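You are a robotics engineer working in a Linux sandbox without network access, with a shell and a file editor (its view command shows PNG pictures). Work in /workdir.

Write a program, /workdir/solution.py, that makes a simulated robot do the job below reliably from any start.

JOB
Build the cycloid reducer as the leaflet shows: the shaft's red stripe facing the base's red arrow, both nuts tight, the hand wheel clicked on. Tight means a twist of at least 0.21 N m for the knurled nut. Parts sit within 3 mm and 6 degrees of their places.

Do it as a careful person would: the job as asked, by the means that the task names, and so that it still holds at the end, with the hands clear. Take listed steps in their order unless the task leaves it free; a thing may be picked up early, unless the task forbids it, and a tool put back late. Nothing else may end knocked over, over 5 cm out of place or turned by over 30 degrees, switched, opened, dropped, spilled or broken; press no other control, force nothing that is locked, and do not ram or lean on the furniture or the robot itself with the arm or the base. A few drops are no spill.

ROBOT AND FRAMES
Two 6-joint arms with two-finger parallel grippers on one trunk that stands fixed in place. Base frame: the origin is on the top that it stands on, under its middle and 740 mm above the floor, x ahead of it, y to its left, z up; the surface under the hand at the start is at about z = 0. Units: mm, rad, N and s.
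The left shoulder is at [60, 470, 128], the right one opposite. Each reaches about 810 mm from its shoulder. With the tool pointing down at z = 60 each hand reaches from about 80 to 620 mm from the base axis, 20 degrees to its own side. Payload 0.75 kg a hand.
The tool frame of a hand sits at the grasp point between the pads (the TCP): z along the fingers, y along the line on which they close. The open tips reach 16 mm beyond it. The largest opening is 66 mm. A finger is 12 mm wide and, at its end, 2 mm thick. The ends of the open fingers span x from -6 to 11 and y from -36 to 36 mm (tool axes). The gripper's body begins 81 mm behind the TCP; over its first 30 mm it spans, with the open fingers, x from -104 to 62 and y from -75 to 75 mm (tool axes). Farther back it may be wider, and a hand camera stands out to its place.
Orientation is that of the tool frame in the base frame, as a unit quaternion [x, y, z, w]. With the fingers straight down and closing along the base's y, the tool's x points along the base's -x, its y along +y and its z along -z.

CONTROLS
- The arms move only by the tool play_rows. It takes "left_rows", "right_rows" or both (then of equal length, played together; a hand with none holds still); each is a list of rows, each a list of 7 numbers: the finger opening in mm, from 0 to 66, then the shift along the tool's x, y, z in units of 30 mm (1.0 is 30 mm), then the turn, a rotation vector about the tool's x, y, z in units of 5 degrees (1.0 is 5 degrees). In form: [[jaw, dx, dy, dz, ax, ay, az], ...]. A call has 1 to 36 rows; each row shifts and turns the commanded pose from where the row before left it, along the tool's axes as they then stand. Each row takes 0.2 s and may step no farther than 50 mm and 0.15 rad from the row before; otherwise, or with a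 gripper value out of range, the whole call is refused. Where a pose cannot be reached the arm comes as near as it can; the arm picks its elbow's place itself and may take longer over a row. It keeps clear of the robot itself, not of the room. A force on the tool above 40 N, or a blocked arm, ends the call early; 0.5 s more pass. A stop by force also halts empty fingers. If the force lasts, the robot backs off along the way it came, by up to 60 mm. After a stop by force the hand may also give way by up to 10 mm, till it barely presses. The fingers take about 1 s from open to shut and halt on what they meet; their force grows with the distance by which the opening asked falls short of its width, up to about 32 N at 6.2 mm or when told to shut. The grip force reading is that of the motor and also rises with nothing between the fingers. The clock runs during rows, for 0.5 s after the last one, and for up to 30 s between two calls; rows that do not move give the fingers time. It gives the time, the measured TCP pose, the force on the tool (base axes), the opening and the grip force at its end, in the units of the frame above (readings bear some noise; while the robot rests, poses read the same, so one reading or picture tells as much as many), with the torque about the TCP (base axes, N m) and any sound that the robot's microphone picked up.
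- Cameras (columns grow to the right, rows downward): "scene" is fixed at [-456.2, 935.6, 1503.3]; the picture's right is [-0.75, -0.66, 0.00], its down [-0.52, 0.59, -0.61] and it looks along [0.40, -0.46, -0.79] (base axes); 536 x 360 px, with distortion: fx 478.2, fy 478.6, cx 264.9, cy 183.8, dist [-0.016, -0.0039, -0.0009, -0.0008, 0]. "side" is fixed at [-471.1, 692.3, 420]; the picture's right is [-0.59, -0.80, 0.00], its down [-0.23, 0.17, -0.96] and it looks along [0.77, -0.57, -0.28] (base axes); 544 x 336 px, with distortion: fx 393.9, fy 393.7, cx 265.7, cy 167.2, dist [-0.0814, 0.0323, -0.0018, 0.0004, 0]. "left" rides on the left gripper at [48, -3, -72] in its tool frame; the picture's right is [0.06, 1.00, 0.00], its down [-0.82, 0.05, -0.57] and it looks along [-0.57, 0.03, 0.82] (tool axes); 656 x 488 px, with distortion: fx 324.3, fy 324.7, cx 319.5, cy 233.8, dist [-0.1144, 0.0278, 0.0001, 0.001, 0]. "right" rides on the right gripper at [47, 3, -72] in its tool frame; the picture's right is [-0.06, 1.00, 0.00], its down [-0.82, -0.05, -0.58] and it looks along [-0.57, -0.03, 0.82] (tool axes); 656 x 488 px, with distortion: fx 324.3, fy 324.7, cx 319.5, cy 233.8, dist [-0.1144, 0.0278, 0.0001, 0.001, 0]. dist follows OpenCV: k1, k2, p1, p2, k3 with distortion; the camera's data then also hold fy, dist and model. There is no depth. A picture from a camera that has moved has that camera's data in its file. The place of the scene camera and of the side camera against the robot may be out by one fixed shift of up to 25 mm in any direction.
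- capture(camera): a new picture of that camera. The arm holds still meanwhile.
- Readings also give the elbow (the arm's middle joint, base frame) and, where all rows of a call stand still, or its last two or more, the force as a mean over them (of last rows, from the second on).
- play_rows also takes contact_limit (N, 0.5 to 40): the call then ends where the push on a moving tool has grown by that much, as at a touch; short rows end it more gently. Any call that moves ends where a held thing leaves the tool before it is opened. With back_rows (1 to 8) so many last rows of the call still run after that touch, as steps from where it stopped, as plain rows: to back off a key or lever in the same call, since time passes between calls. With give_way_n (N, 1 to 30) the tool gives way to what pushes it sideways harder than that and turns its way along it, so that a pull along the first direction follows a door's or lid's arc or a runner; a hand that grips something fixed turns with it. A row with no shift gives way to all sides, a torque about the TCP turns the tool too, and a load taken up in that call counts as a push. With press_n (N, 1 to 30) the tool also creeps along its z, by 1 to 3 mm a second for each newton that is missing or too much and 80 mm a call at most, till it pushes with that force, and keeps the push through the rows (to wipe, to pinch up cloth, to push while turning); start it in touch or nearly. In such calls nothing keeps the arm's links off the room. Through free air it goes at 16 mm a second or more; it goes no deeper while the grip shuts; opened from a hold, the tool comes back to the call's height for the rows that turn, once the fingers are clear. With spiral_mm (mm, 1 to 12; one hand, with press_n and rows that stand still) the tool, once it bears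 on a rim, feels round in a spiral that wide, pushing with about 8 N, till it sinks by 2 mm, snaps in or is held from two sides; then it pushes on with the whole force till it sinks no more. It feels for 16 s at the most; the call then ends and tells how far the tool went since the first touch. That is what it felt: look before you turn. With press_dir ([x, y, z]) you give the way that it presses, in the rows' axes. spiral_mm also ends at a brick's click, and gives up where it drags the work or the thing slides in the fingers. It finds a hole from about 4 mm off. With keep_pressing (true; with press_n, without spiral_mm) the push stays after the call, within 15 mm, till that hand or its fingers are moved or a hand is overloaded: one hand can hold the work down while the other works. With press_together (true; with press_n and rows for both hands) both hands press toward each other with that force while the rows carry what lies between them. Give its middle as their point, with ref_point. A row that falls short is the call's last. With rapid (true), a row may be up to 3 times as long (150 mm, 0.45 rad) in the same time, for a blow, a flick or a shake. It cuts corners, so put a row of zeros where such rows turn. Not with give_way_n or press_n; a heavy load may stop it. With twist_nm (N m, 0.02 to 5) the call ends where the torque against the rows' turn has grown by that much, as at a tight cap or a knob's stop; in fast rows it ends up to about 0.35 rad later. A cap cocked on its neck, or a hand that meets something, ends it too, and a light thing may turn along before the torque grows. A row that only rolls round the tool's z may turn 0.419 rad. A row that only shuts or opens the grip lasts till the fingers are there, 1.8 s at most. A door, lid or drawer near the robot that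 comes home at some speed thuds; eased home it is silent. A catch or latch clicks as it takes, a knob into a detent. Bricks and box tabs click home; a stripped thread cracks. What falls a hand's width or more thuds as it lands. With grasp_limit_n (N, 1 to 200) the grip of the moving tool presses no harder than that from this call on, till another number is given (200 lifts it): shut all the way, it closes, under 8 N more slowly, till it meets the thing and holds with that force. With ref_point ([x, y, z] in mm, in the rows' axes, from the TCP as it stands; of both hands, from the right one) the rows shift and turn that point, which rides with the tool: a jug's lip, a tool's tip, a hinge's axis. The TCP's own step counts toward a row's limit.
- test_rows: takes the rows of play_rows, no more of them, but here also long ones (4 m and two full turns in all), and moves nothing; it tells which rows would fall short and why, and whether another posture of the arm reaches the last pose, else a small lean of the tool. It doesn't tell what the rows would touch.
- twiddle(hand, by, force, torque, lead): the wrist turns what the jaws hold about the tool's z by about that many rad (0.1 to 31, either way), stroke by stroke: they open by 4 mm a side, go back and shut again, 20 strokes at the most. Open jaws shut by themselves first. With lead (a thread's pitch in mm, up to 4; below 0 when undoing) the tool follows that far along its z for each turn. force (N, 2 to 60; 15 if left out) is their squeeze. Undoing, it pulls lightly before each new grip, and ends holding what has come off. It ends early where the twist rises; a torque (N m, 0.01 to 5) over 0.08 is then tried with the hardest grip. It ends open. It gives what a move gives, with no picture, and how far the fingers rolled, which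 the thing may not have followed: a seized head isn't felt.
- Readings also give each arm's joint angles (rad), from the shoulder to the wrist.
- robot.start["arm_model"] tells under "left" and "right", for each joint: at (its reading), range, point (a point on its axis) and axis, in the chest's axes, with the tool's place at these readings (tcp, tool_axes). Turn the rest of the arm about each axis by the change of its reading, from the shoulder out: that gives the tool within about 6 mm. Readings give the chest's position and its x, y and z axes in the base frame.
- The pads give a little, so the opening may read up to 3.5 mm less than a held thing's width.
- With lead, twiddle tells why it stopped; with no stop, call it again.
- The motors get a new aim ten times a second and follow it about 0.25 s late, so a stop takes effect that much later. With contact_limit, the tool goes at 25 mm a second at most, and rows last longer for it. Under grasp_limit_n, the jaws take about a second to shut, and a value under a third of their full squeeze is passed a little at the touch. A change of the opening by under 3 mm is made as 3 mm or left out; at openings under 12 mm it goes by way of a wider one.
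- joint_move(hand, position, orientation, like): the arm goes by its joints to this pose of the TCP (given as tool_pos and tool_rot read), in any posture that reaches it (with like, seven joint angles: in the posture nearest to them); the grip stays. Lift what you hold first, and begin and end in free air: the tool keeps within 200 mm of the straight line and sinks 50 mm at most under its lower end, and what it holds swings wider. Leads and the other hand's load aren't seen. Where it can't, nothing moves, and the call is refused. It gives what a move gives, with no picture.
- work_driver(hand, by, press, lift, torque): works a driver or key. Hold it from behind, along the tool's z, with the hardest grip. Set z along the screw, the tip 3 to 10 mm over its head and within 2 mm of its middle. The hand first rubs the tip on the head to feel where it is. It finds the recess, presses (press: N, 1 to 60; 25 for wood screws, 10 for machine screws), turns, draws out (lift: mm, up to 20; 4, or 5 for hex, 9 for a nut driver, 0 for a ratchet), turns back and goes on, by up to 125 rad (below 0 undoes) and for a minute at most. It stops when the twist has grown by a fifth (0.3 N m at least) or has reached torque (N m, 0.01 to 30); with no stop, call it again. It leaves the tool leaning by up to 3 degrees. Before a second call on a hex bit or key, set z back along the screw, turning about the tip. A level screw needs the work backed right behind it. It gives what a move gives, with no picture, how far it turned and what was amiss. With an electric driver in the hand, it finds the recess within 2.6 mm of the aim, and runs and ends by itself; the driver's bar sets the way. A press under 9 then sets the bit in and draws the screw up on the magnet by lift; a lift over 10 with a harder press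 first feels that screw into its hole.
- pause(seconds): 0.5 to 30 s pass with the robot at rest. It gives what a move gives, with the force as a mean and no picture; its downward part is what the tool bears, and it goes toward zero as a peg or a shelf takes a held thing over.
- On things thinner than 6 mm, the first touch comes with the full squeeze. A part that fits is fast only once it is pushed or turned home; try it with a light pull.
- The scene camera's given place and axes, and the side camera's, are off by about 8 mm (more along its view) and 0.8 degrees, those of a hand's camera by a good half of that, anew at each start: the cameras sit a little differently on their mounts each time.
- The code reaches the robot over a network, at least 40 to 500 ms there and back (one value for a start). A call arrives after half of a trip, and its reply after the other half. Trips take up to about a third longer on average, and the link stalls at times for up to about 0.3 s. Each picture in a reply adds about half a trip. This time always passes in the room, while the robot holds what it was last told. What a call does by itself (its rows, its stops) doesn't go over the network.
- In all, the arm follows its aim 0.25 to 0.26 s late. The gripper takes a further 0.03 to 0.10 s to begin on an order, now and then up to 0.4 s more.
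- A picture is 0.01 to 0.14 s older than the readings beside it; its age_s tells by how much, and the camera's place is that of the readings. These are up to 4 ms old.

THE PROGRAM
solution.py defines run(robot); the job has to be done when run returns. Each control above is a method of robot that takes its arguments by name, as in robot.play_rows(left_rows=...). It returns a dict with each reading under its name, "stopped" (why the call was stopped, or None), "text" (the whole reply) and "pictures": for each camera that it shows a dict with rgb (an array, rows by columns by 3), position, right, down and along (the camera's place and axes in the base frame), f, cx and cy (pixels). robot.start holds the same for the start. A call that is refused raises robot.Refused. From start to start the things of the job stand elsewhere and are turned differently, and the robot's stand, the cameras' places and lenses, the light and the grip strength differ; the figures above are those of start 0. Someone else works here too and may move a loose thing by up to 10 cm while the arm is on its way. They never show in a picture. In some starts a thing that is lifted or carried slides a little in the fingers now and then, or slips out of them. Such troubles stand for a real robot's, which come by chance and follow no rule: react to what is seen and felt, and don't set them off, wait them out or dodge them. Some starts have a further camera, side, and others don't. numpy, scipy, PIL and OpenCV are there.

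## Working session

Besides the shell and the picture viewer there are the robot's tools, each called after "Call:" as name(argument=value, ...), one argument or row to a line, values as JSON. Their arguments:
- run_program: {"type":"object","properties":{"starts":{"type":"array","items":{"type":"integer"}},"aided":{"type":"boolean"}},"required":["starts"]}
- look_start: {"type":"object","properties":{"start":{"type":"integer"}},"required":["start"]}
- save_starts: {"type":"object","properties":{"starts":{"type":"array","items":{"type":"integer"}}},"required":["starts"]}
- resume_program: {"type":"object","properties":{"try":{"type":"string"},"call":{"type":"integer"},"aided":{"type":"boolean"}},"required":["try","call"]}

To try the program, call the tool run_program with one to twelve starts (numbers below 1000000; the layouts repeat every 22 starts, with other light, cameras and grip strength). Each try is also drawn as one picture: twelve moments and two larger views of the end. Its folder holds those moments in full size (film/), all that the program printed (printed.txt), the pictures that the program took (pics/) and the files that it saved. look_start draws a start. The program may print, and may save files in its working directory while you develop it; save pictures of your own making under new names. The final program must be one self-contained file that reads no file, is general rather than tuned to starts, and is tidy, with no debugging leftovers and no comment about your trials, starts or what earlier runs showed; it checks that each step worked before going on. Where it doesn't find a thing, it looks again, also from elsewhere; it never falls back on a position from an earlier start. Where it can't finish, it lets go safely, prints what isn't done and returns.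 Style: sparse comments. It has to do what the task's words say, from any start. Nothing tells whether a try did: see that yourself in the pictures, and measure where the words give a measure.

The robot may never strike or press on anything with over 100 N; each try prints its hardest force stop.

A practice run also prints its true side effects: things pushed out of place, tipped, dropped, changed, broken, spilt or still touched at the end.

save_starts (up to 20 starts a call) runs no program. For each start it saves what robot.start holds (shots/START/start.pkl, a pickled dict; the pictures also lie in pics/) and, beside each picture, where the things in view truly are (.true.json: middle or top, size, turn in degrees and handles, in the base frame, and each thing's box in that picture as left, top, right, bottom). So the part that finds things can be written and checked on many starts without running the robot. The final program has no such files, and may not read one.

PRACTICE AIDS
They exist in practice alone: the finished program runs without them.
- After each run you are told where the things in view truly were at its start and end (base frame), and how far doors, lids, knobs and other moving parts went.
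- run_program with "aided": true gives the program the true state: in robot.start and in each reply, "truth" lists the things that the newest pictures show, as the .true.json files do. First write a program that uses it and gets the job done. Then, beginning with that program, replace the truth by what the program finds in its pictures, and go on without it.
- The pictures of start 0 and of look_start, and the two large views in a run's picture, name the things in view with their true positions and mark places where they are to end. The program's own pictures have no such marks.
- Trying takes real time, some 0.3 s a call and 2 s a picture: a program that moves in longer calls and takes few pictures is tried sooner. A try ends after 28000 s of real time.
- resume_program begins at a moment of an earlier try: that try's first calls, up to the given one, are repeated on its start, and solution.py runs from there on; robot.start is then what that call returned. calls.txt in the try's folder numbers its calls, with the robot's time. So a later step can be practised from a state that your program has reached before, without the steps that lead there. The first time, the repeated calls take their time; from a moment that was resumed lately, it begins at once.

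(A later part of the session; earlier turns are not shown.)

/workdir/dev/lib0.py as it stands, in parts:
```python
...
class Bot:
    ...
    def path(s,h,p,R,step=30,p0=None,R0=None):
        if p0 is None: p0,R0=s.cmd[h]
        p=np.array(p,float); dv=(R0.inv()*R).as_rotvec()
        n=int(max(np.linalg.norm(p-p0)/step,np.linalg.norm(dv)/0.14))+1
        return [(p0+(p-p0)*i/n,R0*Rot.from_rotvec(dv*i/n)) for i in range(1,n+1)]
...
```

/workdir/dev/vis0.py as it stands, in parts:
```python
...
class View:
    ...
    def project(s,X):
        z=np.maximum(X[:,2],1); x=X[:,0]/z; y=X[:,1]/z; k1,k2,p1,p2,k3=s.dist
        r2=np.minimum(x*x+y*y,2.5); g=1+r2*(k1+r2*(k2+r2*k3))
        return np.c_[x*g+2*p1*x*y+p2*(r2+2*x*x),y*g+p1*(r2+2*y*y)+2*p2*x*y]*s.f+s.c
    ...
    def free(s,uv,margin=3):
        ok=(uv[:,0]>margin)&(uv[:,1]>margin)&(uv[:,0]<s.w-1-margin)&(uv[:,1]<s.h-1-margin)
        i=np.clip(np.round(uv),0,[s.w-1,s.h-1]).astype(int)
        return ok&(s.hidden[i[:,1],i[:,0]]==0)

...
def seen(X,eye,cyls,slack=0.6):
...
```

View /workdir/tmp/m.png

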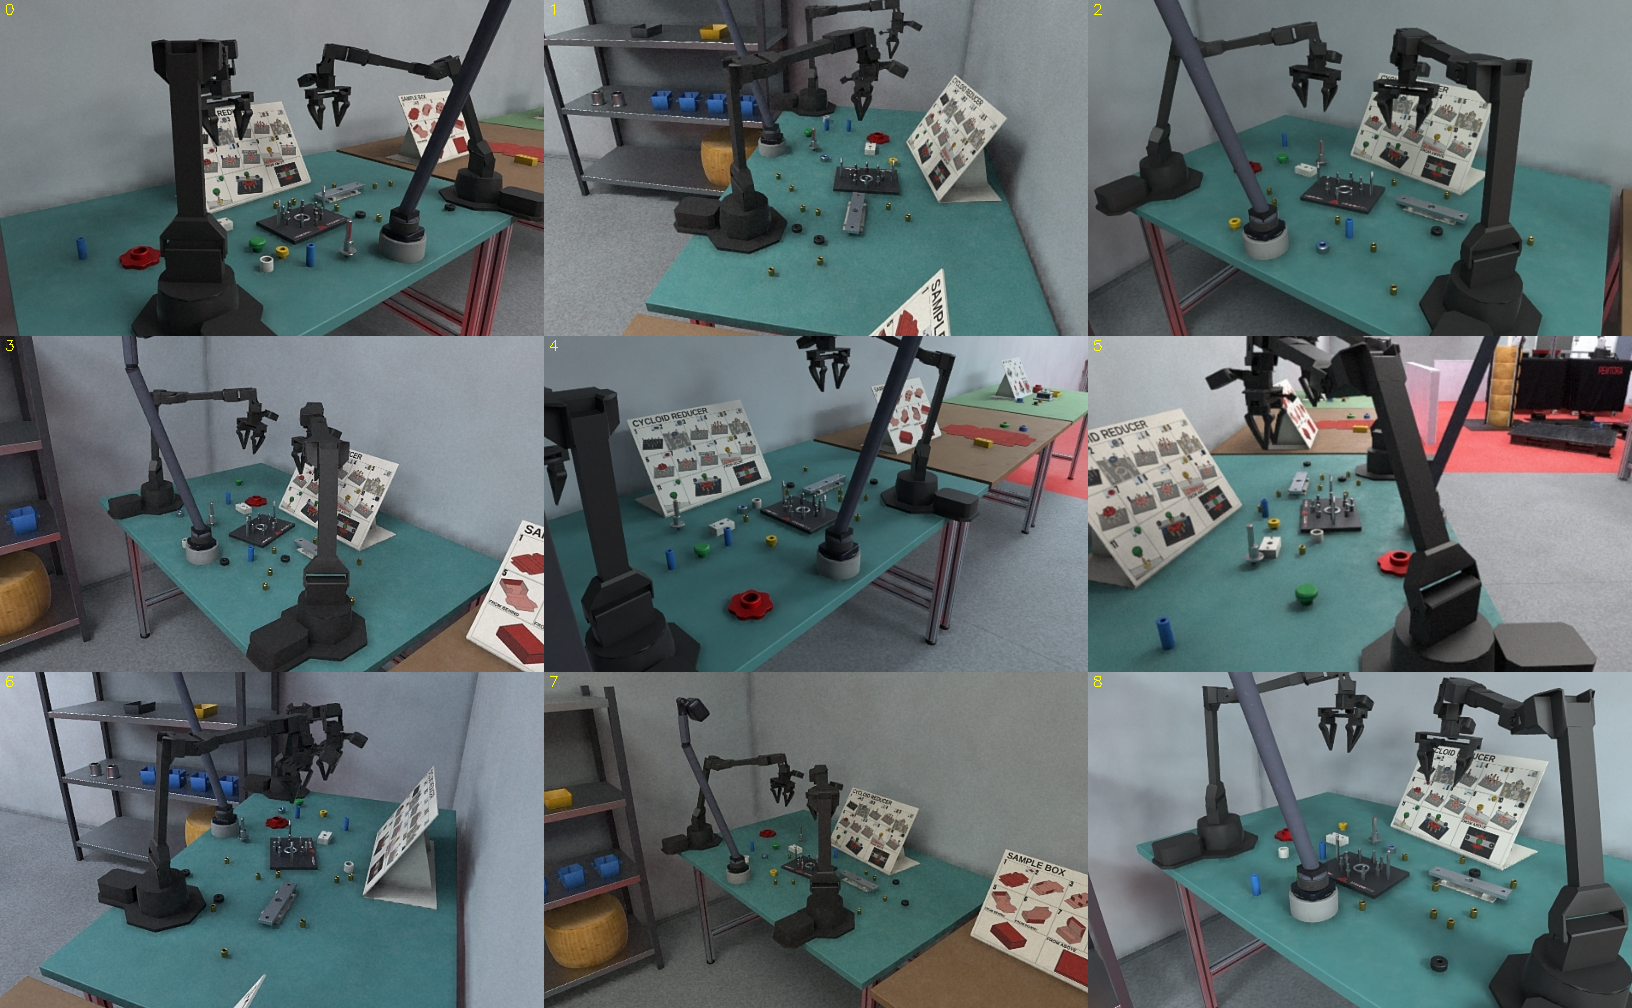

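```bash
mkdir -p /workdir/src; cd /workdir; cat > src/00_geom.py <<'EOF'
"""Builds the cycloid reducer with two arms, guided by the hand cameras. Units: mm, N; angles as named."""
import itertools
import math

import cv2
import numpy as np
from scipy import ndimage
from scipy.optimize import least_squares
from scipy.spatial.transform import Rotation

norm = np.linalg.norm


class Trouble(Exception):
    """A step did not work."""


# ---------------------------------------------------------------- geometry

def rx(a):
    c, s = math.cos(a), math.sin(a)
    return np.array([[1, 0, 0], [0, c, -s], [0, s, c]])


def ry(a):
    c, s = math.cos(a), math.sin(a)
    return np.array([[c, 0, s], [0, 1, 0], [-s, 0, c]])


def rz(a):
    c, s = math.cos(a), math.sin(a)
    return np.array([[c, -s, 0], [s, c, 0], [0, 0, 1]])


def rotation(vector):
    return cv2.Rodrigues(np.asarray(vector, float))[0]


def rotvec(R):
    return Rotation.from_matrix(R).as_rotvec()


def frame(p=(0, 0, 0), R=np.eye(3)):
    T = np.eye(4)
    T[:3, :3], T[:3, 3] = R, p
    return T


def inv(T):
    return frame(-T[:3, :3].T @ T[:3, 3], T[:3, :3].T)


def apply(T, X):
    return np.asarray(X, float) @ T[:3, :3].T + T[:3, 3]


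def twist(x):
    """The pose for a shift in mm and a rotation vector in degrees."""
    return frame(x[:3], rotation(np.radians(x[3:6])))


def untwist(T):
    return np.r_[T[:3, 3], np.degrees(rotvec(T[:3, :3]))]


def shifted(T, x=0.0, y=0.0, z=0.0):
    return frame((x, y, z)) @ T


def heading(T):
    return math.atan2(T[1, 0], T[0, 0])


def lean(T):
    """Degrees between a pose's z axis and the vertical."""
    return math.degrees(math.acos(np.clip(T[2, 2], -1, 1)))


def wrap(a, period=2 * math.pi):
    return (a + period / 2) % period - period / 2


def polar(r, a):
    return np.array([r * math.cos(a), r * math.sin(a)])


def downward(yaw, tilt=0.0):
    """Tool axes with the fingers down, tipped by `tilt` toward `yaw`; the camera is on the far side from `yaw`."""
    return rz(yaw) @ ry(math.pi - tilt)


def between(A, B, step=30.0, turn=0.11):
    """Poses along the straight way from A (left out) to B."""
    spin = rotvec(A[:3, :3].T @ B[:3, :3])
    way = B[:3, 3] - A[:3, 3]
    n = int(max(norm(way) / step, norm(spin) / turn)) + 1
    return [frame(A[:3, 3] + way * i / n, A[:3, :3] @ rotation(spin * i / n)) for i in range(1, n + 1)]

EOF
cat > dev/kin1.py <<'EOF'
exec(open('/workdir/src/00_geom.py').read())
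class K:
    def __init__(s,start,name):
        m=start['arm_model'][name]; P=np.array(m['point'])
        s.shoulder=P[1]+start['chest position']
        s.U=norm(P[3]-P[1]); s.F=norm(P[5]-P[3]); s.H=norm(np.array(m['tcp'])-P[5])
    def fk(s,q):
        R=rz(q[0])@ry(q[1]); p=s.shoulder+R[:,2]*s.U
        R=R@ry(q[2]); p=p+R[:,2]*s.F
        R=R@rz(q[3])@ry(q[4])@rz(q[5])
        return frame(p+R[:,2]*s.H,R)
    def ik(s,T):
        W=T[:3,3]-T[:3,2]*s.H-s.shoulder
        c=(W@W-s.U**2-s.F**2)/(2*s.U*s.F)
        if abs(c)>1: return None
        c=math.acos(c); a=math.atan2(W[1],W[0])
        b=math.atan2(math.hypot(W[0],W[1]),W[2])-math.atan2(s.F*math.sin(c),s.U+s.F*math.cos(c))
        R=(rz(a)@ry(b+c)).T@T[:3,:3]
        return np.array([a,b,c,math.atan2(R[1,2],R[0,2]),math.acos(R[2,2]),math.atan2(R[2,1],-R[2,0])])
def meas(r,h): return frame(r[h+'_tool_pos'],Rotation.from_quat(r[h+'_tool_rot']).as_matrix())
def rows(T0,poses,jaw):
    out=[]
    for T in poses:
        d=untwist(inv(T0)@T); out.append([float(v) for v in (jaw,*(d[:3]/30),*(d[3:]/5))]); T0=T
    return out
EOF
cat > solution.py <<'EOF'
import sys,pickle; sys.path.insert(0,'/workdir/dev')
from kin1 import *
def run(robot):
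    log=[]; rng=np.random.default_rng(0)
    for h,sg in(('right',-1),('left',1)):
        k=K(robot.start,h)
        def jm(T):
            r=robot.joint_move(hand=h,position=T[:3,3].tolist(),orientation=Rotation.from_matrix(T[:3,:3]).as_quat().tolist())
            log.append(dict(h=h,kind='jm',cmd=T,r={a:b for a,b in r.items() if a!='pictures'})); return r
        def go(T0,T,rest=2,kind='go',**kw):
            P=between(T0,T); r=robot.play_rows(**{h+'_rows':rows(T0,(P+[T]*rest)[:36],66)},**kw)
            log.append(dict(h=h,kind=kind,cmd=T,r={a:b for a,b in r.items() if a!='pictures'})); return r
        for rho,az,z in ((300,-0.3,200),(480,-0.8,180),(540,-0.9,150),(200,-0.8,160),(400,0,160)):
            T=frame([*(k.shoulder[:2]+polar(rho,sg*az)),z],downward(sg*az))
            jm(T); T0=T
            for i in range(14):
                sc=[30,30,10,10,3,3,1][i%7]
                T1=frame(T[:3,3]+rng.uniform(-1,1,3)*[sc*.5,sc*.5,sc],T[:3,:3]@rotation(rng.uniform(-1,1,3)*sc*0.004))
                go(T0,T1); T0=T1
            for i in range(3):
                r=robot.pause(seconds=2); log.append(dict(h=h,kind='pause',cmd=T0,r={a:b for a,b in r.items() if a!='pictures'}))
        T=frame([300,sg*470,250],downward(0)); jm(T)
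        r=robot.test_rows(**{h+'_rows':rows(T,[frame([20,sg*40,40],downward(0))],66)}); print({a:b for a,b in r.items() if a!='pictures'})
        r=robot.test_rows(**{h+'_rows':rows(T,[frame([200,sg*240,40],downward(0))],66)}); print({a:b for a,b in r.items() if a!='pictures'})
    pickle.dump(dict(start=robot.start,log=log),open('log.pkl','wb'))
EOF
```

```text
(no output)
```

Call:
run_program(
  starts=[12,19],
)

```text
start 12: the program ran to its end; ended at 275 s after 186 calls; force stops 0; side effects: none; picture: runs/008_start12/film.png
truly, at the start (base frame, mm): reducer base middle [249.0, -6.0, 44.0], turned -86.0 degrees; ball bearing middle [121.0, -53.0, 9.0], turned 20.0 degrees; cam shaft middle [377.0, 94.0, 44.0], turned -85.0 degrees; brass roller middle [31.0, -65.0, 9.0], turned -84.0 degrees; brass roller middle [289.0, -415.0, 9.0], turned 66.0 degrees; brass roller middle [278.0, -359.0, 9.0], turned -126.0 degrees; brass roller middle [358.0, -45.0, 9.0], turned -84.0 degrees; brass roller middle [436.0, -242.0, 9.0], turned -30.0 degrees; brass roller middle [385.0, 6.0, 9.0], turned -30.0 degrees; brass roller middle [149.0, -172.0, 9.0], turned -62.0 degrees; brass roller middle [-13.0, -93.0, 9.0], turned 53.0 degrees; cam bush middle [177.0, 313.0, 12.0], turned -31.0 degrees; lobed disc middle [270.0, 288.0, 12.0], turned -171.0 degrees; spacer tube middle [94.0, 71.0, 24.0], turned 83.0 degrees; spacer tube middle [220.0, 366.0, 24.0], turned -15.0 degrees; bridge bar middle [340.0, -260.0, 17.0], turned -90.0 degrees
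truly, at the end (base frame, mm): reducer base middle [249.0, -6.0, 44.0], turned -86.0 degrees; ball bearing middle [121.0, -53.0, 9.0], turned 20.0 degrees; cam shaft middle [377.0, 94.0, 44.0], turned -85.0 degrees; brass roller middle [31.0, -65.0, 9.0], turned -84.0 degrees; brass roller middle [289.0, -415.0, 9.0], turned 66.0 degrees; brass roller middle [278.0, -359.0, 9.0], turned -126.0 degrees; brass roller middle [358.0, -45.0, 9.0], turned -84.0 degrees; brass roller middle [436.0, -242.0, 9.0], turned -30.0 degrees; brass roller middle [385.0, 6.0, 9.0], turned -30.0 degrees; brass roller middle [149.0, -172.0, 9.0], turned -62.0 degrees; brass roller middle [-13.0, -93.0, 9.0], turned 53.0 degrees; cam bush middle [177.0, 313.0, 12.0], turned -31.0 degrees; lobed disc middle [270.0, 288.0, 12.0], turned -171.0 degrees; spacer tube middle [94.0, 71.0, 24.0], turned 83.0 degrees; spacer tube middle [220.0, 366.0, 24.0], turned -15.0 degrees; bridge bar middle [340.0, -260.0, 17.0], turned -90.0 degrees
{'stopped': None, 'text': "right hand would fall short: row 1 (row 1: the arm would meet the robot's body; short by 52.0 mm and 0.0 rad; no clear posture reaches the last pose from here)", 'right hand would fall short': "row 1 (row 1: the arm would meet the robot's body; short by 52.0 mm and 0.0 rad; no clear posture reaches the last pose from here)"}
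{'stopped': None, 'text': 'every row is in reach', 'every row is in reach': ''}
{'stopped': None, 'text': "left hand would fall short: row 1 (row 1: the arm would meet the robot's body; short by 52.0 mm and 0.0 rad; no clear posture reaches the last pose from here)", 'left hand would fall short': "row 1 (row 1: the arm would meet the robot's body; short by 52.0 mm and 0.0 rad; no clear posture reaches the last pose from here)"}
{'stopped': None, 'text': 'every row is in reach', 'every row is in reach': ''}

start 19: the program ran to its end; ended at 291 s after 186 calls; force stops 0; side effects: none; picture: runs/008_start19/film.png
truly, at the start (base frame, mm): reducer base middle [263.0, -16.0, 44.0], turned -90.0 degrees; ball bearing middle [382.0, -16.0, 9.0], turned -127.0 degrees; cam shaft middle [390.0, 266.0, 44.0], turned -62.0 degrees; brass roller middle [173.0, -192.0, 9.0], turned 100.0 degrees; brass roller middle [222.0, -150.0, 9.0], turned 152.0 degrees; brass roller middle [224.0, -244.0, 9.0], turned -35.0 degrees; brass roller middle [85.0, -194.0, 9.0], turned 32.0 degrees; brass roller middle [411.0, -303.0, 9.0], turned -135.0 degrees; brass roller middle [162.0, -372.0, 9.0], turned -105.0 degrees; brass roller middle [214.0, -421.0, 9.0], turned 32.0 degrees; brass roller middle [461.0, -157.0, 9.0], turned -91.0 degrees; cam bush middle [53.0, 123.0, 12.0], turned 115.0 degrees; lobed disc middle [290.0, 358.0, 12.0], turned 118.0 degrees; spacer tube middle [94.0, -14.0, 24.0], turned 11.0 degrees; spacer tube middle [378.0, 92.0, 24.0], turned -144.0 degrees; bridge bar middle [340.0, -260.0, 17.0], turned -90.0 degrees
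truly, at the end (base frame, mm): reducer base middle [263.0, -16.0, 44.0], turned -90.0 degrees; ball bearing middle [382.0, -16.0, 9.0], turned -127.0 degrees; cam shaft middle [390.0, 266.0, 44.0], turned -62.0 degrees; brass roller middle [173.0, -192.0, 9.0], turned 100.0 degrees; brass roller middle [222.0, -150.0, 9.0], turned 152.0 degrees; brass roller middle [224.0, -244.0, 9.0], turned -35.0 degrees; brass roller middle [85.0, -194.0, 9.0], turned 32.0 degrees; brass roller middle [411.0, -303.0, 9.0], turned -135.0 degrees; brass roller middle [162.0, -372.0, 9.0], turned -105.0 degrees; brass roller middle [214.0, -421.0, 9.0], turned 32.0 degrees; brass roller middle [461.0, -157.0, 9.0], turned -91.0 degrees; cam bush middle [53.0, 123.0, 12.0], turned 115.0 degrees; lobed disc middle [290.0, 358.0, 12.0], turned 118.0 degrees; spacer tube middle [94.0, -14.0, 24.0], turned 11.0 degrees; spacer tube middle [378.0, 92.0, 24.0], turned -144.0 degrees; bridge bar middle [340.0, -260.0, 17.0], turned -90.0 degrees
{'stopped': None, 'text': "right hand would fall short: row 1 (row 1: the arm would meet the robot's body; short by 52.0 mm and 0.0 rad; no clear posture reaches the last pose from here)", 'right hand would fall short': "row 1 (row 1: the arm would meet the robot's body; short by 52.0 mm and 0.0 rad; no clear posture reaches the last pose from here)"}
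{'stopped': None, 'text': 'every row is in reach', 'every row is in reach': ''}
{'stopped': None, 'text': "left hand would fall short: row 1 (row 1: the arm would meet the robot's body; short by 52.0 mm and 0.0 rad; no clear posture reaches the last pose from here)", 'left hand would fall short': "row 1 (row 1: the arm would meet the robot's body; short by 52.0 mm and 0.0 rad; no clear posture reaches the last pose from here)"}
{'stopped': None, 'text': 'every row is in reach', 'every row is in reach': ''}
```

```bash
cd /workdir; cat > tmp/e.py <<'EOF'
import sys,pickle; sys.path.insert(0,'dev')
from kin1 import *
np.set_printoptions(precision=1,suppress=True,linewidth=200)
d=pickle.load(open('runs/008_start12/log.pkl','rb'))
h='right'; k=K(d['start'],h); print(k.U,k.F,k.H)
qp=None;cp=None
for l in [l for l in d['log'] if l['h']==h][:56]:
    q=k.ik(meas(l['r'],h)); c=k.ik(l['cmd'])
    if qp is None: qp=q;cp=c
    print(f"{l['kind']:5s}{l['r']['time_s']:6.1f}",'dc',' '.join(f'{v:6.1f}' for v in 1000*(c-cp)),'| dq',' '.join(f'{v:6.1f}' for v in 1000*(q-qp)),'| e',' '.join(f'{v:5.1f}' for v in 1000*(q-c)))
    qp=q;cp=c
print(d['log'][0]['r']['text'][:300])
EOF
python3 tmp/e.py
```

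```text
305.8282851536136 300.05262871703025 199.7156478596507
jm      1.6 dc    0.0    0.0    0.0    0.0    0.0    0.0 | dq    0.0    0.0    0.0    0.0    0.0    0.0 | e   5.8  30.2  -4.3  -1.3   4.7   2.6
go      3.0 dc  -99.8   71.8   24.6  112.9  -14.3  -19.7 | dq -106.8   37.4   30.0  112.8  -13.0  -26.9 | e  -1.2  -4.3   1.1  -1.5   6.0  -4.6
go      4.6 dc  185.2   -6.7  -95.4 -215.2   99.0   -7.4 | dq  182.7   -0.0  -81.3 -209.1   87.3    0.2 | e  -3.6   2.4  15.3   4.6  -5.7   3.1
go      6.0 dc -120.1  -40.5   30.9  127.4  -39.4   -6.4 | dq -110.8  -13.4   14.1  119.1  -31.7   -8.4 | e   5.7  29.5  -1.6  -3.6   2.0   1.1
go      7.2 dc   14.2  -18.5   65.9    5.1  -63.1   20.6 | dq    4.8  -17.7   60.8    7.4  -54.3   12.9 | e  -3.8  30.4  -6.7  -1.3  10.9  -6.7
go      8.4 dc   26.7   -3.5  -38.5  -41.7   32.4   23.9 | dq   32.0   -5.6  -19.9  -40.6   17.2   31.7 | e   1.6  28.2  11.9  -0.2  -4.3   1.1
go      9.6 dc   -4.3    0.1   17.2    6.2  -21.3  -13.0 | dq   -2.1   -0.3    0.4    4.2  -10.9  -10.8 | e   3.7  27.8  -4.9  -2.3   6.0   3.3
go     10.8 dc   -1.4   -2.3   -8.0    6.5   10.2    0.9 | dq   -0.6   -1.1   -0.1    6.6    4.3   -1.4 | e   4.5  28.9   2.9  -2.2   0.1   0.9
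go     12.2 dc   45.8  -33.8   62.6 -100.5  -88.2   93.8 | dq   35.4  -37.1   58.4  -91.5  -87.7   80.0 | e  -5.9  25.6  -1.2   6.8   0.6 -12.8
go     13.8 dc  -40.7   60.4 -140.4  157.5  232.1 -194.0 | dq  -33.8   35.2 -128.3  147.6  231.8 -181.6 | e   1.0   0.5  11.0  -3.1   0.3  -0.5
go     15.2 dc    0.5  -49.4  107.1  -81.8 -172.7   74.6 | dq   -1.2  -18.3   90.7  -73.9 -166.7   68.0 | e  -0.7  31.6  -5.5   4.8   6.4  -7.1
go     16.4 dc  -10.5    9.5   14.5   17.1  -18.3   37.0 | dq   -6.3   -0.1   16.9    9.8  -19.9   41.2 | e   3.5  21.9  -3.2  -2.5   4.8  -3.0
go     17.6 dc    3.2   13.7  -38.5   16.1   44.0   -2.4 | dq    1.2    0.5  -23.6   14.5   37.1    1.1 | e   1.5   8.7  11.8  -4.1  -2.1   0.5
go     18.8 dc    4.5    1.9   -4.6   -7.7    2.6    7.0 | dq   -0.7   -0.9   -7.1   -0.0    8.1   -0.7 | e  -3.7   5.9   9.3   3.6   3.4  -7.2
go     20.0 dc   -3.9   -1.3   -0.4   -1.8   -0.9  -13.3 | dq    0.9   -0.8    0.5   -4.7   -3.0   -8.4 | e   1.1   6.4  10.2   0.7   1.3  -2.3
pause  22.6 dc    0.0    0.0    0.0    0.0    0.0    0.0 | dq   -0.3    0.8   -1.8    0.0    1.0    1.7 | e   0.8   7.2   8.3   0.7   2.3  -0.7
pause  25.1 dc    0.0    0.0    0.0    0.0    0.0    0.0 | dq   -2.0    0.9   -1.6    2.0    0.4   -2.2 | e  -1.2   8.1   6.8   2.7   2.7  -2.9
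pause  27.7 dc    0.0    0.0    0.0    0.0    0.0    0.0 | dq   -0.1   -0.4   -0.2   -0.3   -1.3   -0.1 | e  -1.3   7.6   6.5   2.4   1.4  -3.0
jm     29.3 dc  500.6  621.6 -748.7   -0.0  126.8   -1.7 | dq  499.0  617.6 -739.7   -5.4  125.0   -1.0 | e  -3.0   3.5  15.5  -3.0  -0.4  -2.3
go     30.7 dc   59.8  -54.4   49.9 -111.4  -78.5  117.4 | dq   59.5  -10.4   28.5 -100.7  -70.3  116.7 | e  -3.3  47.5  -6.0   7.7   7.9  -2.9
go     32.1 dc  -28.0  243.8 -263.1   33.7  224.6   16.6 | dq  -22.2  199.5 -236.3   23.6  207.1   15.1 | e   2.4   3.1  20.8  -2.4  -9.6  -4.5
go     33.5 dc   -9.0 -185.7  181.4   51.9 -119.3 -133.7 | dq   -8.9 -146.2  166.9   50.1 -111.3 -121.8 | e   2.6  42.6   6.3  -4.1  -1.6   7.4
go     34.7 dc  -19.9   13.4   19.8   22.6  -36.4   37.1 | dq  -20.3   -2.8   15.5   23.5  -33.9   26.0 | e   2.2  26.4   2.0  -3.3   0.9  -3.7
go     36.1 dc   -4.6  -14.7    5.7   14.5   18.8  -50.4 | dq   -5.2    0.6    8.7   17.6   13.4  -43.9 | e   1.5  41.7   4.9  -0.2  -4.5   2.8
go     37.3 dc   -3.8    6.9  -17.3   -0.9   13.4   -2.4 | dq   -3.8   -0.8   -8.2    1.3   12.8   -3.6 | e   1.5  34.0  14.0   2.1  -5.2   1.6
go     38.5 dc    5.7  -11.5   23.9  -10.8  -22.6   13.7 | dq    0.3   -3.1   14.9   -9.2  -18.7    6.5 | e  -3.9  42.4   4.9   3.7  -1.2  -5.6
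go     39.7 dc  -50.2   31.3   28.7   50.4  -35.2  -36.7 | dq  -41.1    0.7   17.4   43.2  -24.2  -27.2 | e   5.1  11.8  -6.4  -3.4   9.8   3.9
go     40.9 dc   30.3   68.1 -144.1  -29.2  129.5   50.8 | dq   22.6   60.4 -122.6  -25.0  117.1   46.1 | e  -2.6   4.1  15.1   0.7  -2.6  -0.8
go     42.1 dc   14.1  -64.5   59.0  -28.8  -43.2  -46.5 | dq   12.6  -23.6   43.2  -26.8  -39.4  -44.6 | e  -4.1  45.0  -0.7   2.7   1.1   1.1
go     43.3 dc   23.5  -28.3   79.7  -17.9  -85.0   79.1 | dq   25.5  -38.1   94.3  -20.2  -93.6   70.7 | e  -2.0  35.3  13.9   0.5  -7.5  -7.3
go     44.5 dc  -14.9  -14.2    0.4   22.3   14.3  -36.9 | dq   -8.3   -5.6   -2.2   19.5   18.2  -24.5 | e   4.6  43.8  11.4  -2.4  -3.6   5.1
go     45.7 dc  -11.2    8.2  -28.7   14.3   23.2  -17.5 | dq  -12.1   -1.2  -21.8   12.9   19.4  -21.3 | e   3.7  34.4  18.3  -3.7  -7.4   1.3
go     46.9 dc    8.1    1.5    3.0   -9.1   -3.6   12.5 | dq    0.8    0.7   -4.5   -0.6    1.9    9.8 | e  -3.6  33.6  10.9   4.8  -1.9  -1.4
pause  49.5 dc    0.0    0.0    0.0    0.0    0.0    0.0 | dq    1.2   -2.2    0.1   -0.7    0.2    1.2 | e  -2.4  31.4  11.0   4.1  -1.7  -0.2
pause  52.0 dc    0.0    0.0    0.0    0.0    0.0    0.0 | dq    0.2    1.0   -4.4   -0.8    1.5    0.2 | e  -2.3  32.4   6.6   3.3  -0.2  -0.0
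pause  54.6 dc    0.0    0.0    0.0    0.0    0.0    0.0 | dq    0.2   -2.1    0.7   -2.7    0.4   -2.4 | e  -2.0  30.4   7.3   0.6   0.2  -2.4
jm     55.9 dc   99.9  283.5 -382.6   -1.5  101.0   -3.0 | dq   98.7  254.3 -367.5   -3.3   93.3    0.1 | e  -3.2   1.2  22.4  -1.1  -7.5   0.7
go     57.2 dc   27.0  -18.6   70.1 -118.2  -97.4  -54.1 | dq   28.6    3.8   43.3 -112.2  -83.0  -48.7 | e  -1.7  23.5  -4.4   4.9   6.9   6.0Traceback (most recent call last):
  File "/workdir/tmp/e.py", line 10, in <module>
    print(f"{l['kind']:5s}{l['r']['time_s']:6.1f}",'dc',' '.join(f'{v:6.1f}' for v in 1000*(c-cp)),'| dq',' '.join(f'{v:6.1f}' for v in 1000*(q-qp)),'| e',' '.join(f'{v:5.1f}' for v in 1000*(q-c)))
                                                                                            ~^~~
TypeError: unsupported operand type(s) for -: 'NoneType' and 'float'
```

```bash
cd /workdir; cat > tmp/e.py <<'EOF'
import sys,pickle; sys.path.insert(0,'dev')
from kin1 import *
np.set_printoptions(precision=1,suppress=True,linewidth=200)
d=pickle.load(open('runs/008_start12/log.pkl','rb'))
h='right'; k=K(d['start'],h)
for l in [l for l in d['log'] if l['h']==h][11:37]:
    r=l['r']; q=k.ik(meas(r,h)); c=k.ik(l['cmd']); j=np.array(r[h+'_joint angles'])[[0,1,3,4,5,6]]+[0,.196,-.196,0,0,0]
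    print(f"{l['kind']:5s}{r['time_s']:6.1f}",r[h+'_tool_pos'],r[h+'_tool_rot'],r[h+'_joint angles'],'ik-j',1000*(q-j),'F',r[h+'_force'])
EOF
python3 tmp/e.py
```

```text
go     16.4 [346.7, -383.6, 186.2] [-0.146, 0.989, -0.005, -0.003] [0.298, -0.182, 0.0, 1.913, -0.009, 1.417, 0.005] ik-j [ 1.1  1.2 -0.8 -0.1  0.6  2.4] F [10.1, 3.6, 4.9]
go     17.6 [344.2, -381.0, 193.1] [-0.145, 0.989, 0.001, -0.011] [0.298, -0.182, 0.0, 1.888, 0.005, 1.454, 0.005] ik-j [2.3 1.7 0.6 0.4 0.7 3.5] F [-6.9, -2.7, -6.9]
go     18.8 [344.3, -381.2, 195.5] [-0.145, 0.989, 0.001, -0.011] [0.298, -0.182, 0.0, 1.881, 0.005, 1.463, 0.005] ik-j [ 1.6  0.8  0.5  0.4 -0.2  2.8] F [-9.4, -3.9, -6.3]
go     20.0 [344.9, -381.7, 195.6] [-0.15, 0.989, -0.001, -0.009] [0.3, -0.18, 0.0, 1.88, 0.0, 1.463, -0.003] ik-j [ 0.5 -2.1  1.9  0.7 -3.2  2.4] F [-5.1, -0.9, -1.9]
pause  22.6 [345.2, -381.7, 195.9] [-0.149, 0.989, -0.001, -0.009] [0.298, -0.18, 0.0, 1.88, 0.0, 1.463, -0.003] ik-j [ 2.2 -1.3  0.1  0.7 -2.1  4. ] F [-4.7, -0.4, -2.1]
pause  25.1 [345.6, -381.8, 196.1] [-0.149, 0.989, 0.0, -0.009] [0.298, -0.18, 0.0, 1.878, 0.002, 1.463, -0.003] ik-j [ 0.2 -0.4  0.5  0.7 -1.8  1.8] F [-3.3, -0.5, -0.8]
pause  27.7 [345.9, -381.8, 196.3] [-0.149, 0.989, 0.0, -0.008] [0.298, -0.18, 0.0, 1.878, 0.002, 1.461, -0.003] ik-j [ 0.1 -0.8  0.3  0.4 -1.   1.7] F [-3.2, 0.4, -1.2]
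jm     29.3 [394.0, -129.2, 173.7] [-0.389, 0.921, -0.005, -0.008] [0.796, 0.438, 0.0, 1.136, -0.002, 1.587, -0.003] ik-j [ 1.  -1.3  2.5 -1.  -2.1  0.7] F [-13.3, -14.2, -6.7]
go     30.7 [393.4, -117.2, 171.3] [-0.364, 0.93, -0.038, 0.039] [0.857, 0.426, 0.0, 1.166, -0.105, 1.515, 0.112] ik-j [-0.5  0.3  1.   1.3 -0.3  2.4] F [15.5, 17.3, 4.8]
go     32.1 [405.5, -112.7, 143.4] [-0.341, 0.937, -0.067, -0.042] [0.834, 0.627, 0.0, 0.93, -0.08, 1.723, 0.127] ik-j [ 0.3 -1.2  0.7 -0.1 -1.2  2.6] F [-16.4, -17.3, -6.6]
go     33.5 [391.5, -119.9, 165.4] [-0.397, 0.917, -0.023, -0.015] [0.826, 0.48, 0.0, 1.098, -0.03, 1.609, 0.005] ik-j [-0.6 -0.4 -0.4  0.1  1.4  2.7] F [16.2, 18.6, 4.2]
go     34.7 [397.6, -120.9, 161.9] [-0.376, 0.926, -0.008, -0.01] [0.805, 0.478, 0.0, 1.11, -0.007, 1.578, 0.031] ik-j [ 0.1 -1.2  3.1  0.5 -1.5  2.7] F [10.0, 11.8, 5.5]
go     36.1 [393.8, -123.4, 159.2] [-0.394, 0.919, -0.004, -0.024] [0.799, 0.478, 0.0, 1.121, 0.012, 1.592, -0.012] ik-j [ 0.9 -0.6  0.7 -0.9 -2.1  1.8] F [11.1, 11.6, 0.0]
go     37.3 [394.3, -125.1, 162.1] [-0.394, 0.919, -0.004, -0.026] [0.796, 0.478, 0.0, 1.112, 0.01, 1.606, -0.016] ik-j [ 0.1 -1.4  1.5  2.4 -3.4  2.2] F [-4.2, -4.3, -7.5]
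go     38.5 [395.9, -125.9, 159.1] [-0.391, 0.92, -0.007, -0.021] [0.796, 0.475, 0.0, 1.126, 0.002, 1.587, -0.009] ik-j [ 0.4 -1.6  2.4  1.2 -3.1  1.6] F [16.7, 16.6, 4.6]
go     39.7 [404.7, -132.9, 153.7] [-0.384, 0.923, 0.015, -0.026] [0.754, 0.473, 0.0, 1.147, 0.047, 1.56, -0.035] ik-j [ 1.3  1.1 -1.2 -0.6 -0.2  0.4] F [1.3, 3.0, 4.7]
go     40.9 [403.0, -126.3, 161.0] [-0.374, 0.926, -0.008, -0.047] [0.777, 0.536, 0.0, 1.021, 0.023, 1.677, 0.01] ik-j [ 0.9 -1.5  2.2 -1.6 -0.2  1.5] F [-15.0, -15.4, -6.2]
go     42.1 [401.4, -126.8, 159.5] [-0.4, 0.916, -0.016, -0.033] [0.791, 0.511, 0.0, 1.066, -0.005, 1.639, -0.033] ik-j [-0.5 -0.1  0.4 -0.3 -1.6 -0.1] F [18.1, 18.1, 4.5]
go     43.3 [394.0, -122.5, 149.7] [-0.38, 0.925, -0.019, -0.011] [0.817, 0.475, 0.0, 1.159, -0.026, 1.546, 0.038] ik-j [-0.9 -2.2  1.7  0.5 -2.2 -0.4] F [15.7, 16.0, 3.6]
go     44.5 [391.8, -125.0, 153.1] [-0.387, 0.922, -0.012, -0.02] [0.808, 0.468, 0.0, 1.159, -0.007, 1.562, 0.012] ik-j [-0.3 -0.7 -0.5  1.   0.1  1.1] F [3.9, 5.2, -4.4]
go     45.7 [394.6, -126.7, 160.2] [-0.391, 0.92, -0.005, -0.021] [0.796, 0.468, 0.0, 1.134, 0.007, 1.585, -0.009] ik-j [-0.3 -2.   2.7 -0.1 -3.5  0.8] F [-3.3, -1.5, -7.5]
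go     46.9 [394.8, -126.1, 161.2] [-0.387, 0.922, -0.005, -0.02] [0.796, 0.466, 0.0, 1.131, 0.005, 1.585, 0.0] ik-j [ 0.5  0.7  1.3  1.3 -1.6  1.6] F [-3.4, -5.3, -7.9]
pause  49.5 [394.4, -125.9, 162.2] [-0.387, 0.922, -0.005, -0.019] [0.798, 0.466, 0.0, 1.129, 0.005, 1.585, 0.0] ik-j [-0.3 -1.5  3.4  0.6 -1.4  2.8] F [-1.3, -1.6, -5.8]
pause  52.0 [394.9, -125.5, 163.0] [-0.387, 0.922, -0.005, -0.018] [0.798, 0.466, 0.0, 1.127, 0.005, 1.585, 0.0] ik-j [-0.2 -0.5  1.  -0.2  0.1  3. ] F [-0.3, -0.2, -4.1]
pause  54.6 [395.0, -126.0, 163.8] [-0.388, 0.921, -0.006, -0.017] [0.798, 0.464, 0.0, 1.127, 0.002, 1.587, 0.0] ik-j [ 0.  -0.6  1.7  0.2 -1.6  0.6] F [-1.1, -2.8, -4.4]
jm     55.9 [395.9, -50.1, 142.7] [-0.433, 0.901, -0.004, -0.007] [0.897, 0.717, 0.0, 0.763, -0.002, 1.679, 0.0] ik-j [-0.2  0.8 -1.8  0.9 -0.3  0.7] F [-16.3, -21.0, -7.4]
```

```bash
cd /workdir; cat > tmp/e.py <<'EOF'
import sys,pickle; sys.path.insert(0,'dev')
from kin1 import *
np.set_printoptions(precision=1,suppress=True,linewidth=200)
def load(q):
    h=(rz(q[0])@ry(q[1]+q[2])@rz(q[3])@ry(q[4]))[:,2]; rad=h[0]*math.cos(q[0])+h[1]*math.sin(q[0])
    el=math.sin(q[1]+q[2])+0.25*rad
    return np.array([0,el+1.4*math.sin(q[1]),el,0,0,0])
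for st in(12,19):
  d=pickle.load(open(f'runs/008_start{st}/log.pkl','rb'))
  for h in('left','right'):
    k=K(d['start'],h); D=[];qp=None
    for l in [l for l in d['log'] if l['h']==h]:
        q=k.ik(meas(l['r'],h)); c=k.ik(l['cmd'])
        if q is None or c is None or 'short' in l['r']['text']: qp=None; continue
        if qp is not None and l['kind']=='go': D.append((q-qp,q-c,load(q)))
        qp=q
    D=np.array(D); out=[]
    for j in range(6):
        m=abs(D[:,0,j])>0.006; s=-np.sign(D[m,0,j]); g=D[m,2,j]; e=1000*D[m,1,j]
        A=np.c_[np.ones(m.sum()),s,g,s*g] if j==1 else np.c_[np.ones(m.sum()),s]
        x=least_squares(lambda x:A@x-e,np.zeros(A.shape[1]),loss='cauchy',f_scale=2).x
        out.append(f'{x} ±{np.median(abs(A@x-e)):.1f}')
    print(st,h,*out)
EOF
python3 tmp/e.py
```

```text
12 left [0.3 2.7] ±1.6 [ 2.4  6.9 10.7  5.9] ±1.2 [6.1 8.6] ±1.7 [-0.3  2.1] ±1.4 [-0.1  4. ] ±2.8 [1.1 3.6] ±2.5
12 right [-0.1  3. ] ±1.5 [ 2.6  8.7 11.2  6.4] ±1.8 [5.6 8.1] ±3.1 [0.2 2.8] ±1.1 [0.4 3.6] ±2.9 [-0.2  2.8] ±2.7
19 left [0.1 2.5] ±1.3 [ 9.8 17.6 -3.2 -9.6] ±2.7 [7.  7.7] ±2.3 [-0.5  2.7] ±2.1 [0.3 4.2] ±1.9 [0.2 2.9] ±2.6
19 right [-1.1  2.9] ±1.5 [-0.4  5.8 12.6  7.7] ±1.1 [6.3 8.6] ±2.0 [0.8 2.2] ±1.9 [1.1 4.8] ±2.3 [-1.5  2.7] ±2.9
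```

```bash
cd /workdir; cat > tmp/cover.py <<'EOF'
import sys,pickle; sys.path.insert(0,'dev')
from kin1 import *
from vis0 import View, seen
d=pickle.load(open('shots/0/start.pkl','rb')); k=K(d,'left'); v=View(d['pictures']['left']); M=inv(meas(d,'left'))@v.T
h=33*3.55
for s in(-1,1):
    P=np.array([(328+s*(h-20),145),(328+s*(h-20),200),(328+s*(h+100),488),(328+s*400,488),(328+s*400,240)])
    cv2.fillPoly(v.hidden,[P.astype(np.int32)],1)
X=np.array([(x,y,10) for x in range(-60,541,20) for y in range(-60,661,20) if np.hypot(x-60,y-470)>105 and np.hypot(x,y)>60 and np.hypot(x-60,y-470)<610 and not(x<60 and y>400)],float)
cands=[]
for az in range(-100,41,10):
  for rho in (160,220,280,340,400):
    for z in (250,290):
      for tilt in(0,-15,-30):
        for roll in(-90,-60,-30,0,30,60,90):
            T=frame([*(k.shoulder[:2]+polar(rho,np.radians(az))),z],downward(np.radians(az+roll),np.radians(tilt)))
            q=k.ik(T)
            if q is None or q[2]<.5 or q[4]>2.1 or q[1]<-1 or T[0,3]>400 or np.hypot(T[0,3],T[1,3])<190: continue
            C=T@M; Y=apply(inv(C),X); ok=v.free(v.project(Y),22)&(Y[:,2]>50)
            D=X-C[:3,3]; ok&=(np.hypot(D[:,0],D[:,1])<-D[:,2]*1.15)&(norm(D,axis=1)<520)
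            ok&=seen(X,C[:3,3],[(60,470,75,0,420),(0,0,48,0,100),(-40,0,30,100,300)])
            cands.append(((az,rho,z,tilt,roll),ok))
A=np.array([c[1] for c in cands]).astype(np.float32); print(A.shape)
rng=np.random.default_rng(0)
for n in(4,5,6):
  best=None
  for tr in range(6):
    S=list(rng.integers(len(A),size=n))
    for it in range(5*n):
        i=it%n; cnt=A[[s for j,s in enumerate(S) if j!=i]].sum(0); w=np.where(cnt==0,1,np.where(cnt==1,.15,0)).astype(np.float32)
        S[i]=int((A@w).argmax())
    cnt=A[S].sum(0); sc=(cnt>0).mean()+.15*(cnt>1).mean()
    if best is None or sc>best[0]: best=(sc,(cnt>0).mean(),(cnt>1).mean(),sorted(cands[s][0] for s in S))
  print(n,best)
EOF
python3 tmp/cover.py
```

```text
(2342, 949)
4 (np.float64(1.1041622760800842), np.float64(0.9905163329820864), np.float64(0.7576396206533192), [(-60, 280, 290, -30, -90), (-50, 280, 290, -15, -60), (-30, 280, 290, -30, 90), (0, 340, 290, -30, -90)])
5 (np.float64(1.12913593256059), np.float64(0.9936775553213909), np.float64(0.9030558482613277), [(-60, 280, 290, -30, -90), (-50, 280, 290, -30, -60), (-50, 280, 290, -15, -30), (-20, 220, 290, -30, 90), (30, 220, 290, -30, -60)])
6 (np.float64(1.141095890410959), np.float64(0.9947312961011591), np.float64(0.9757639620653319), [(-60, 280, 290, -15, -30), (-60, 280, 290, 0, -90), (-60, 340, 290, -30, -90), (-30, 280, 290, -30, 90), (0, 340, 290, -30, -90), (10, 220, 250, -30, 0)])
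```

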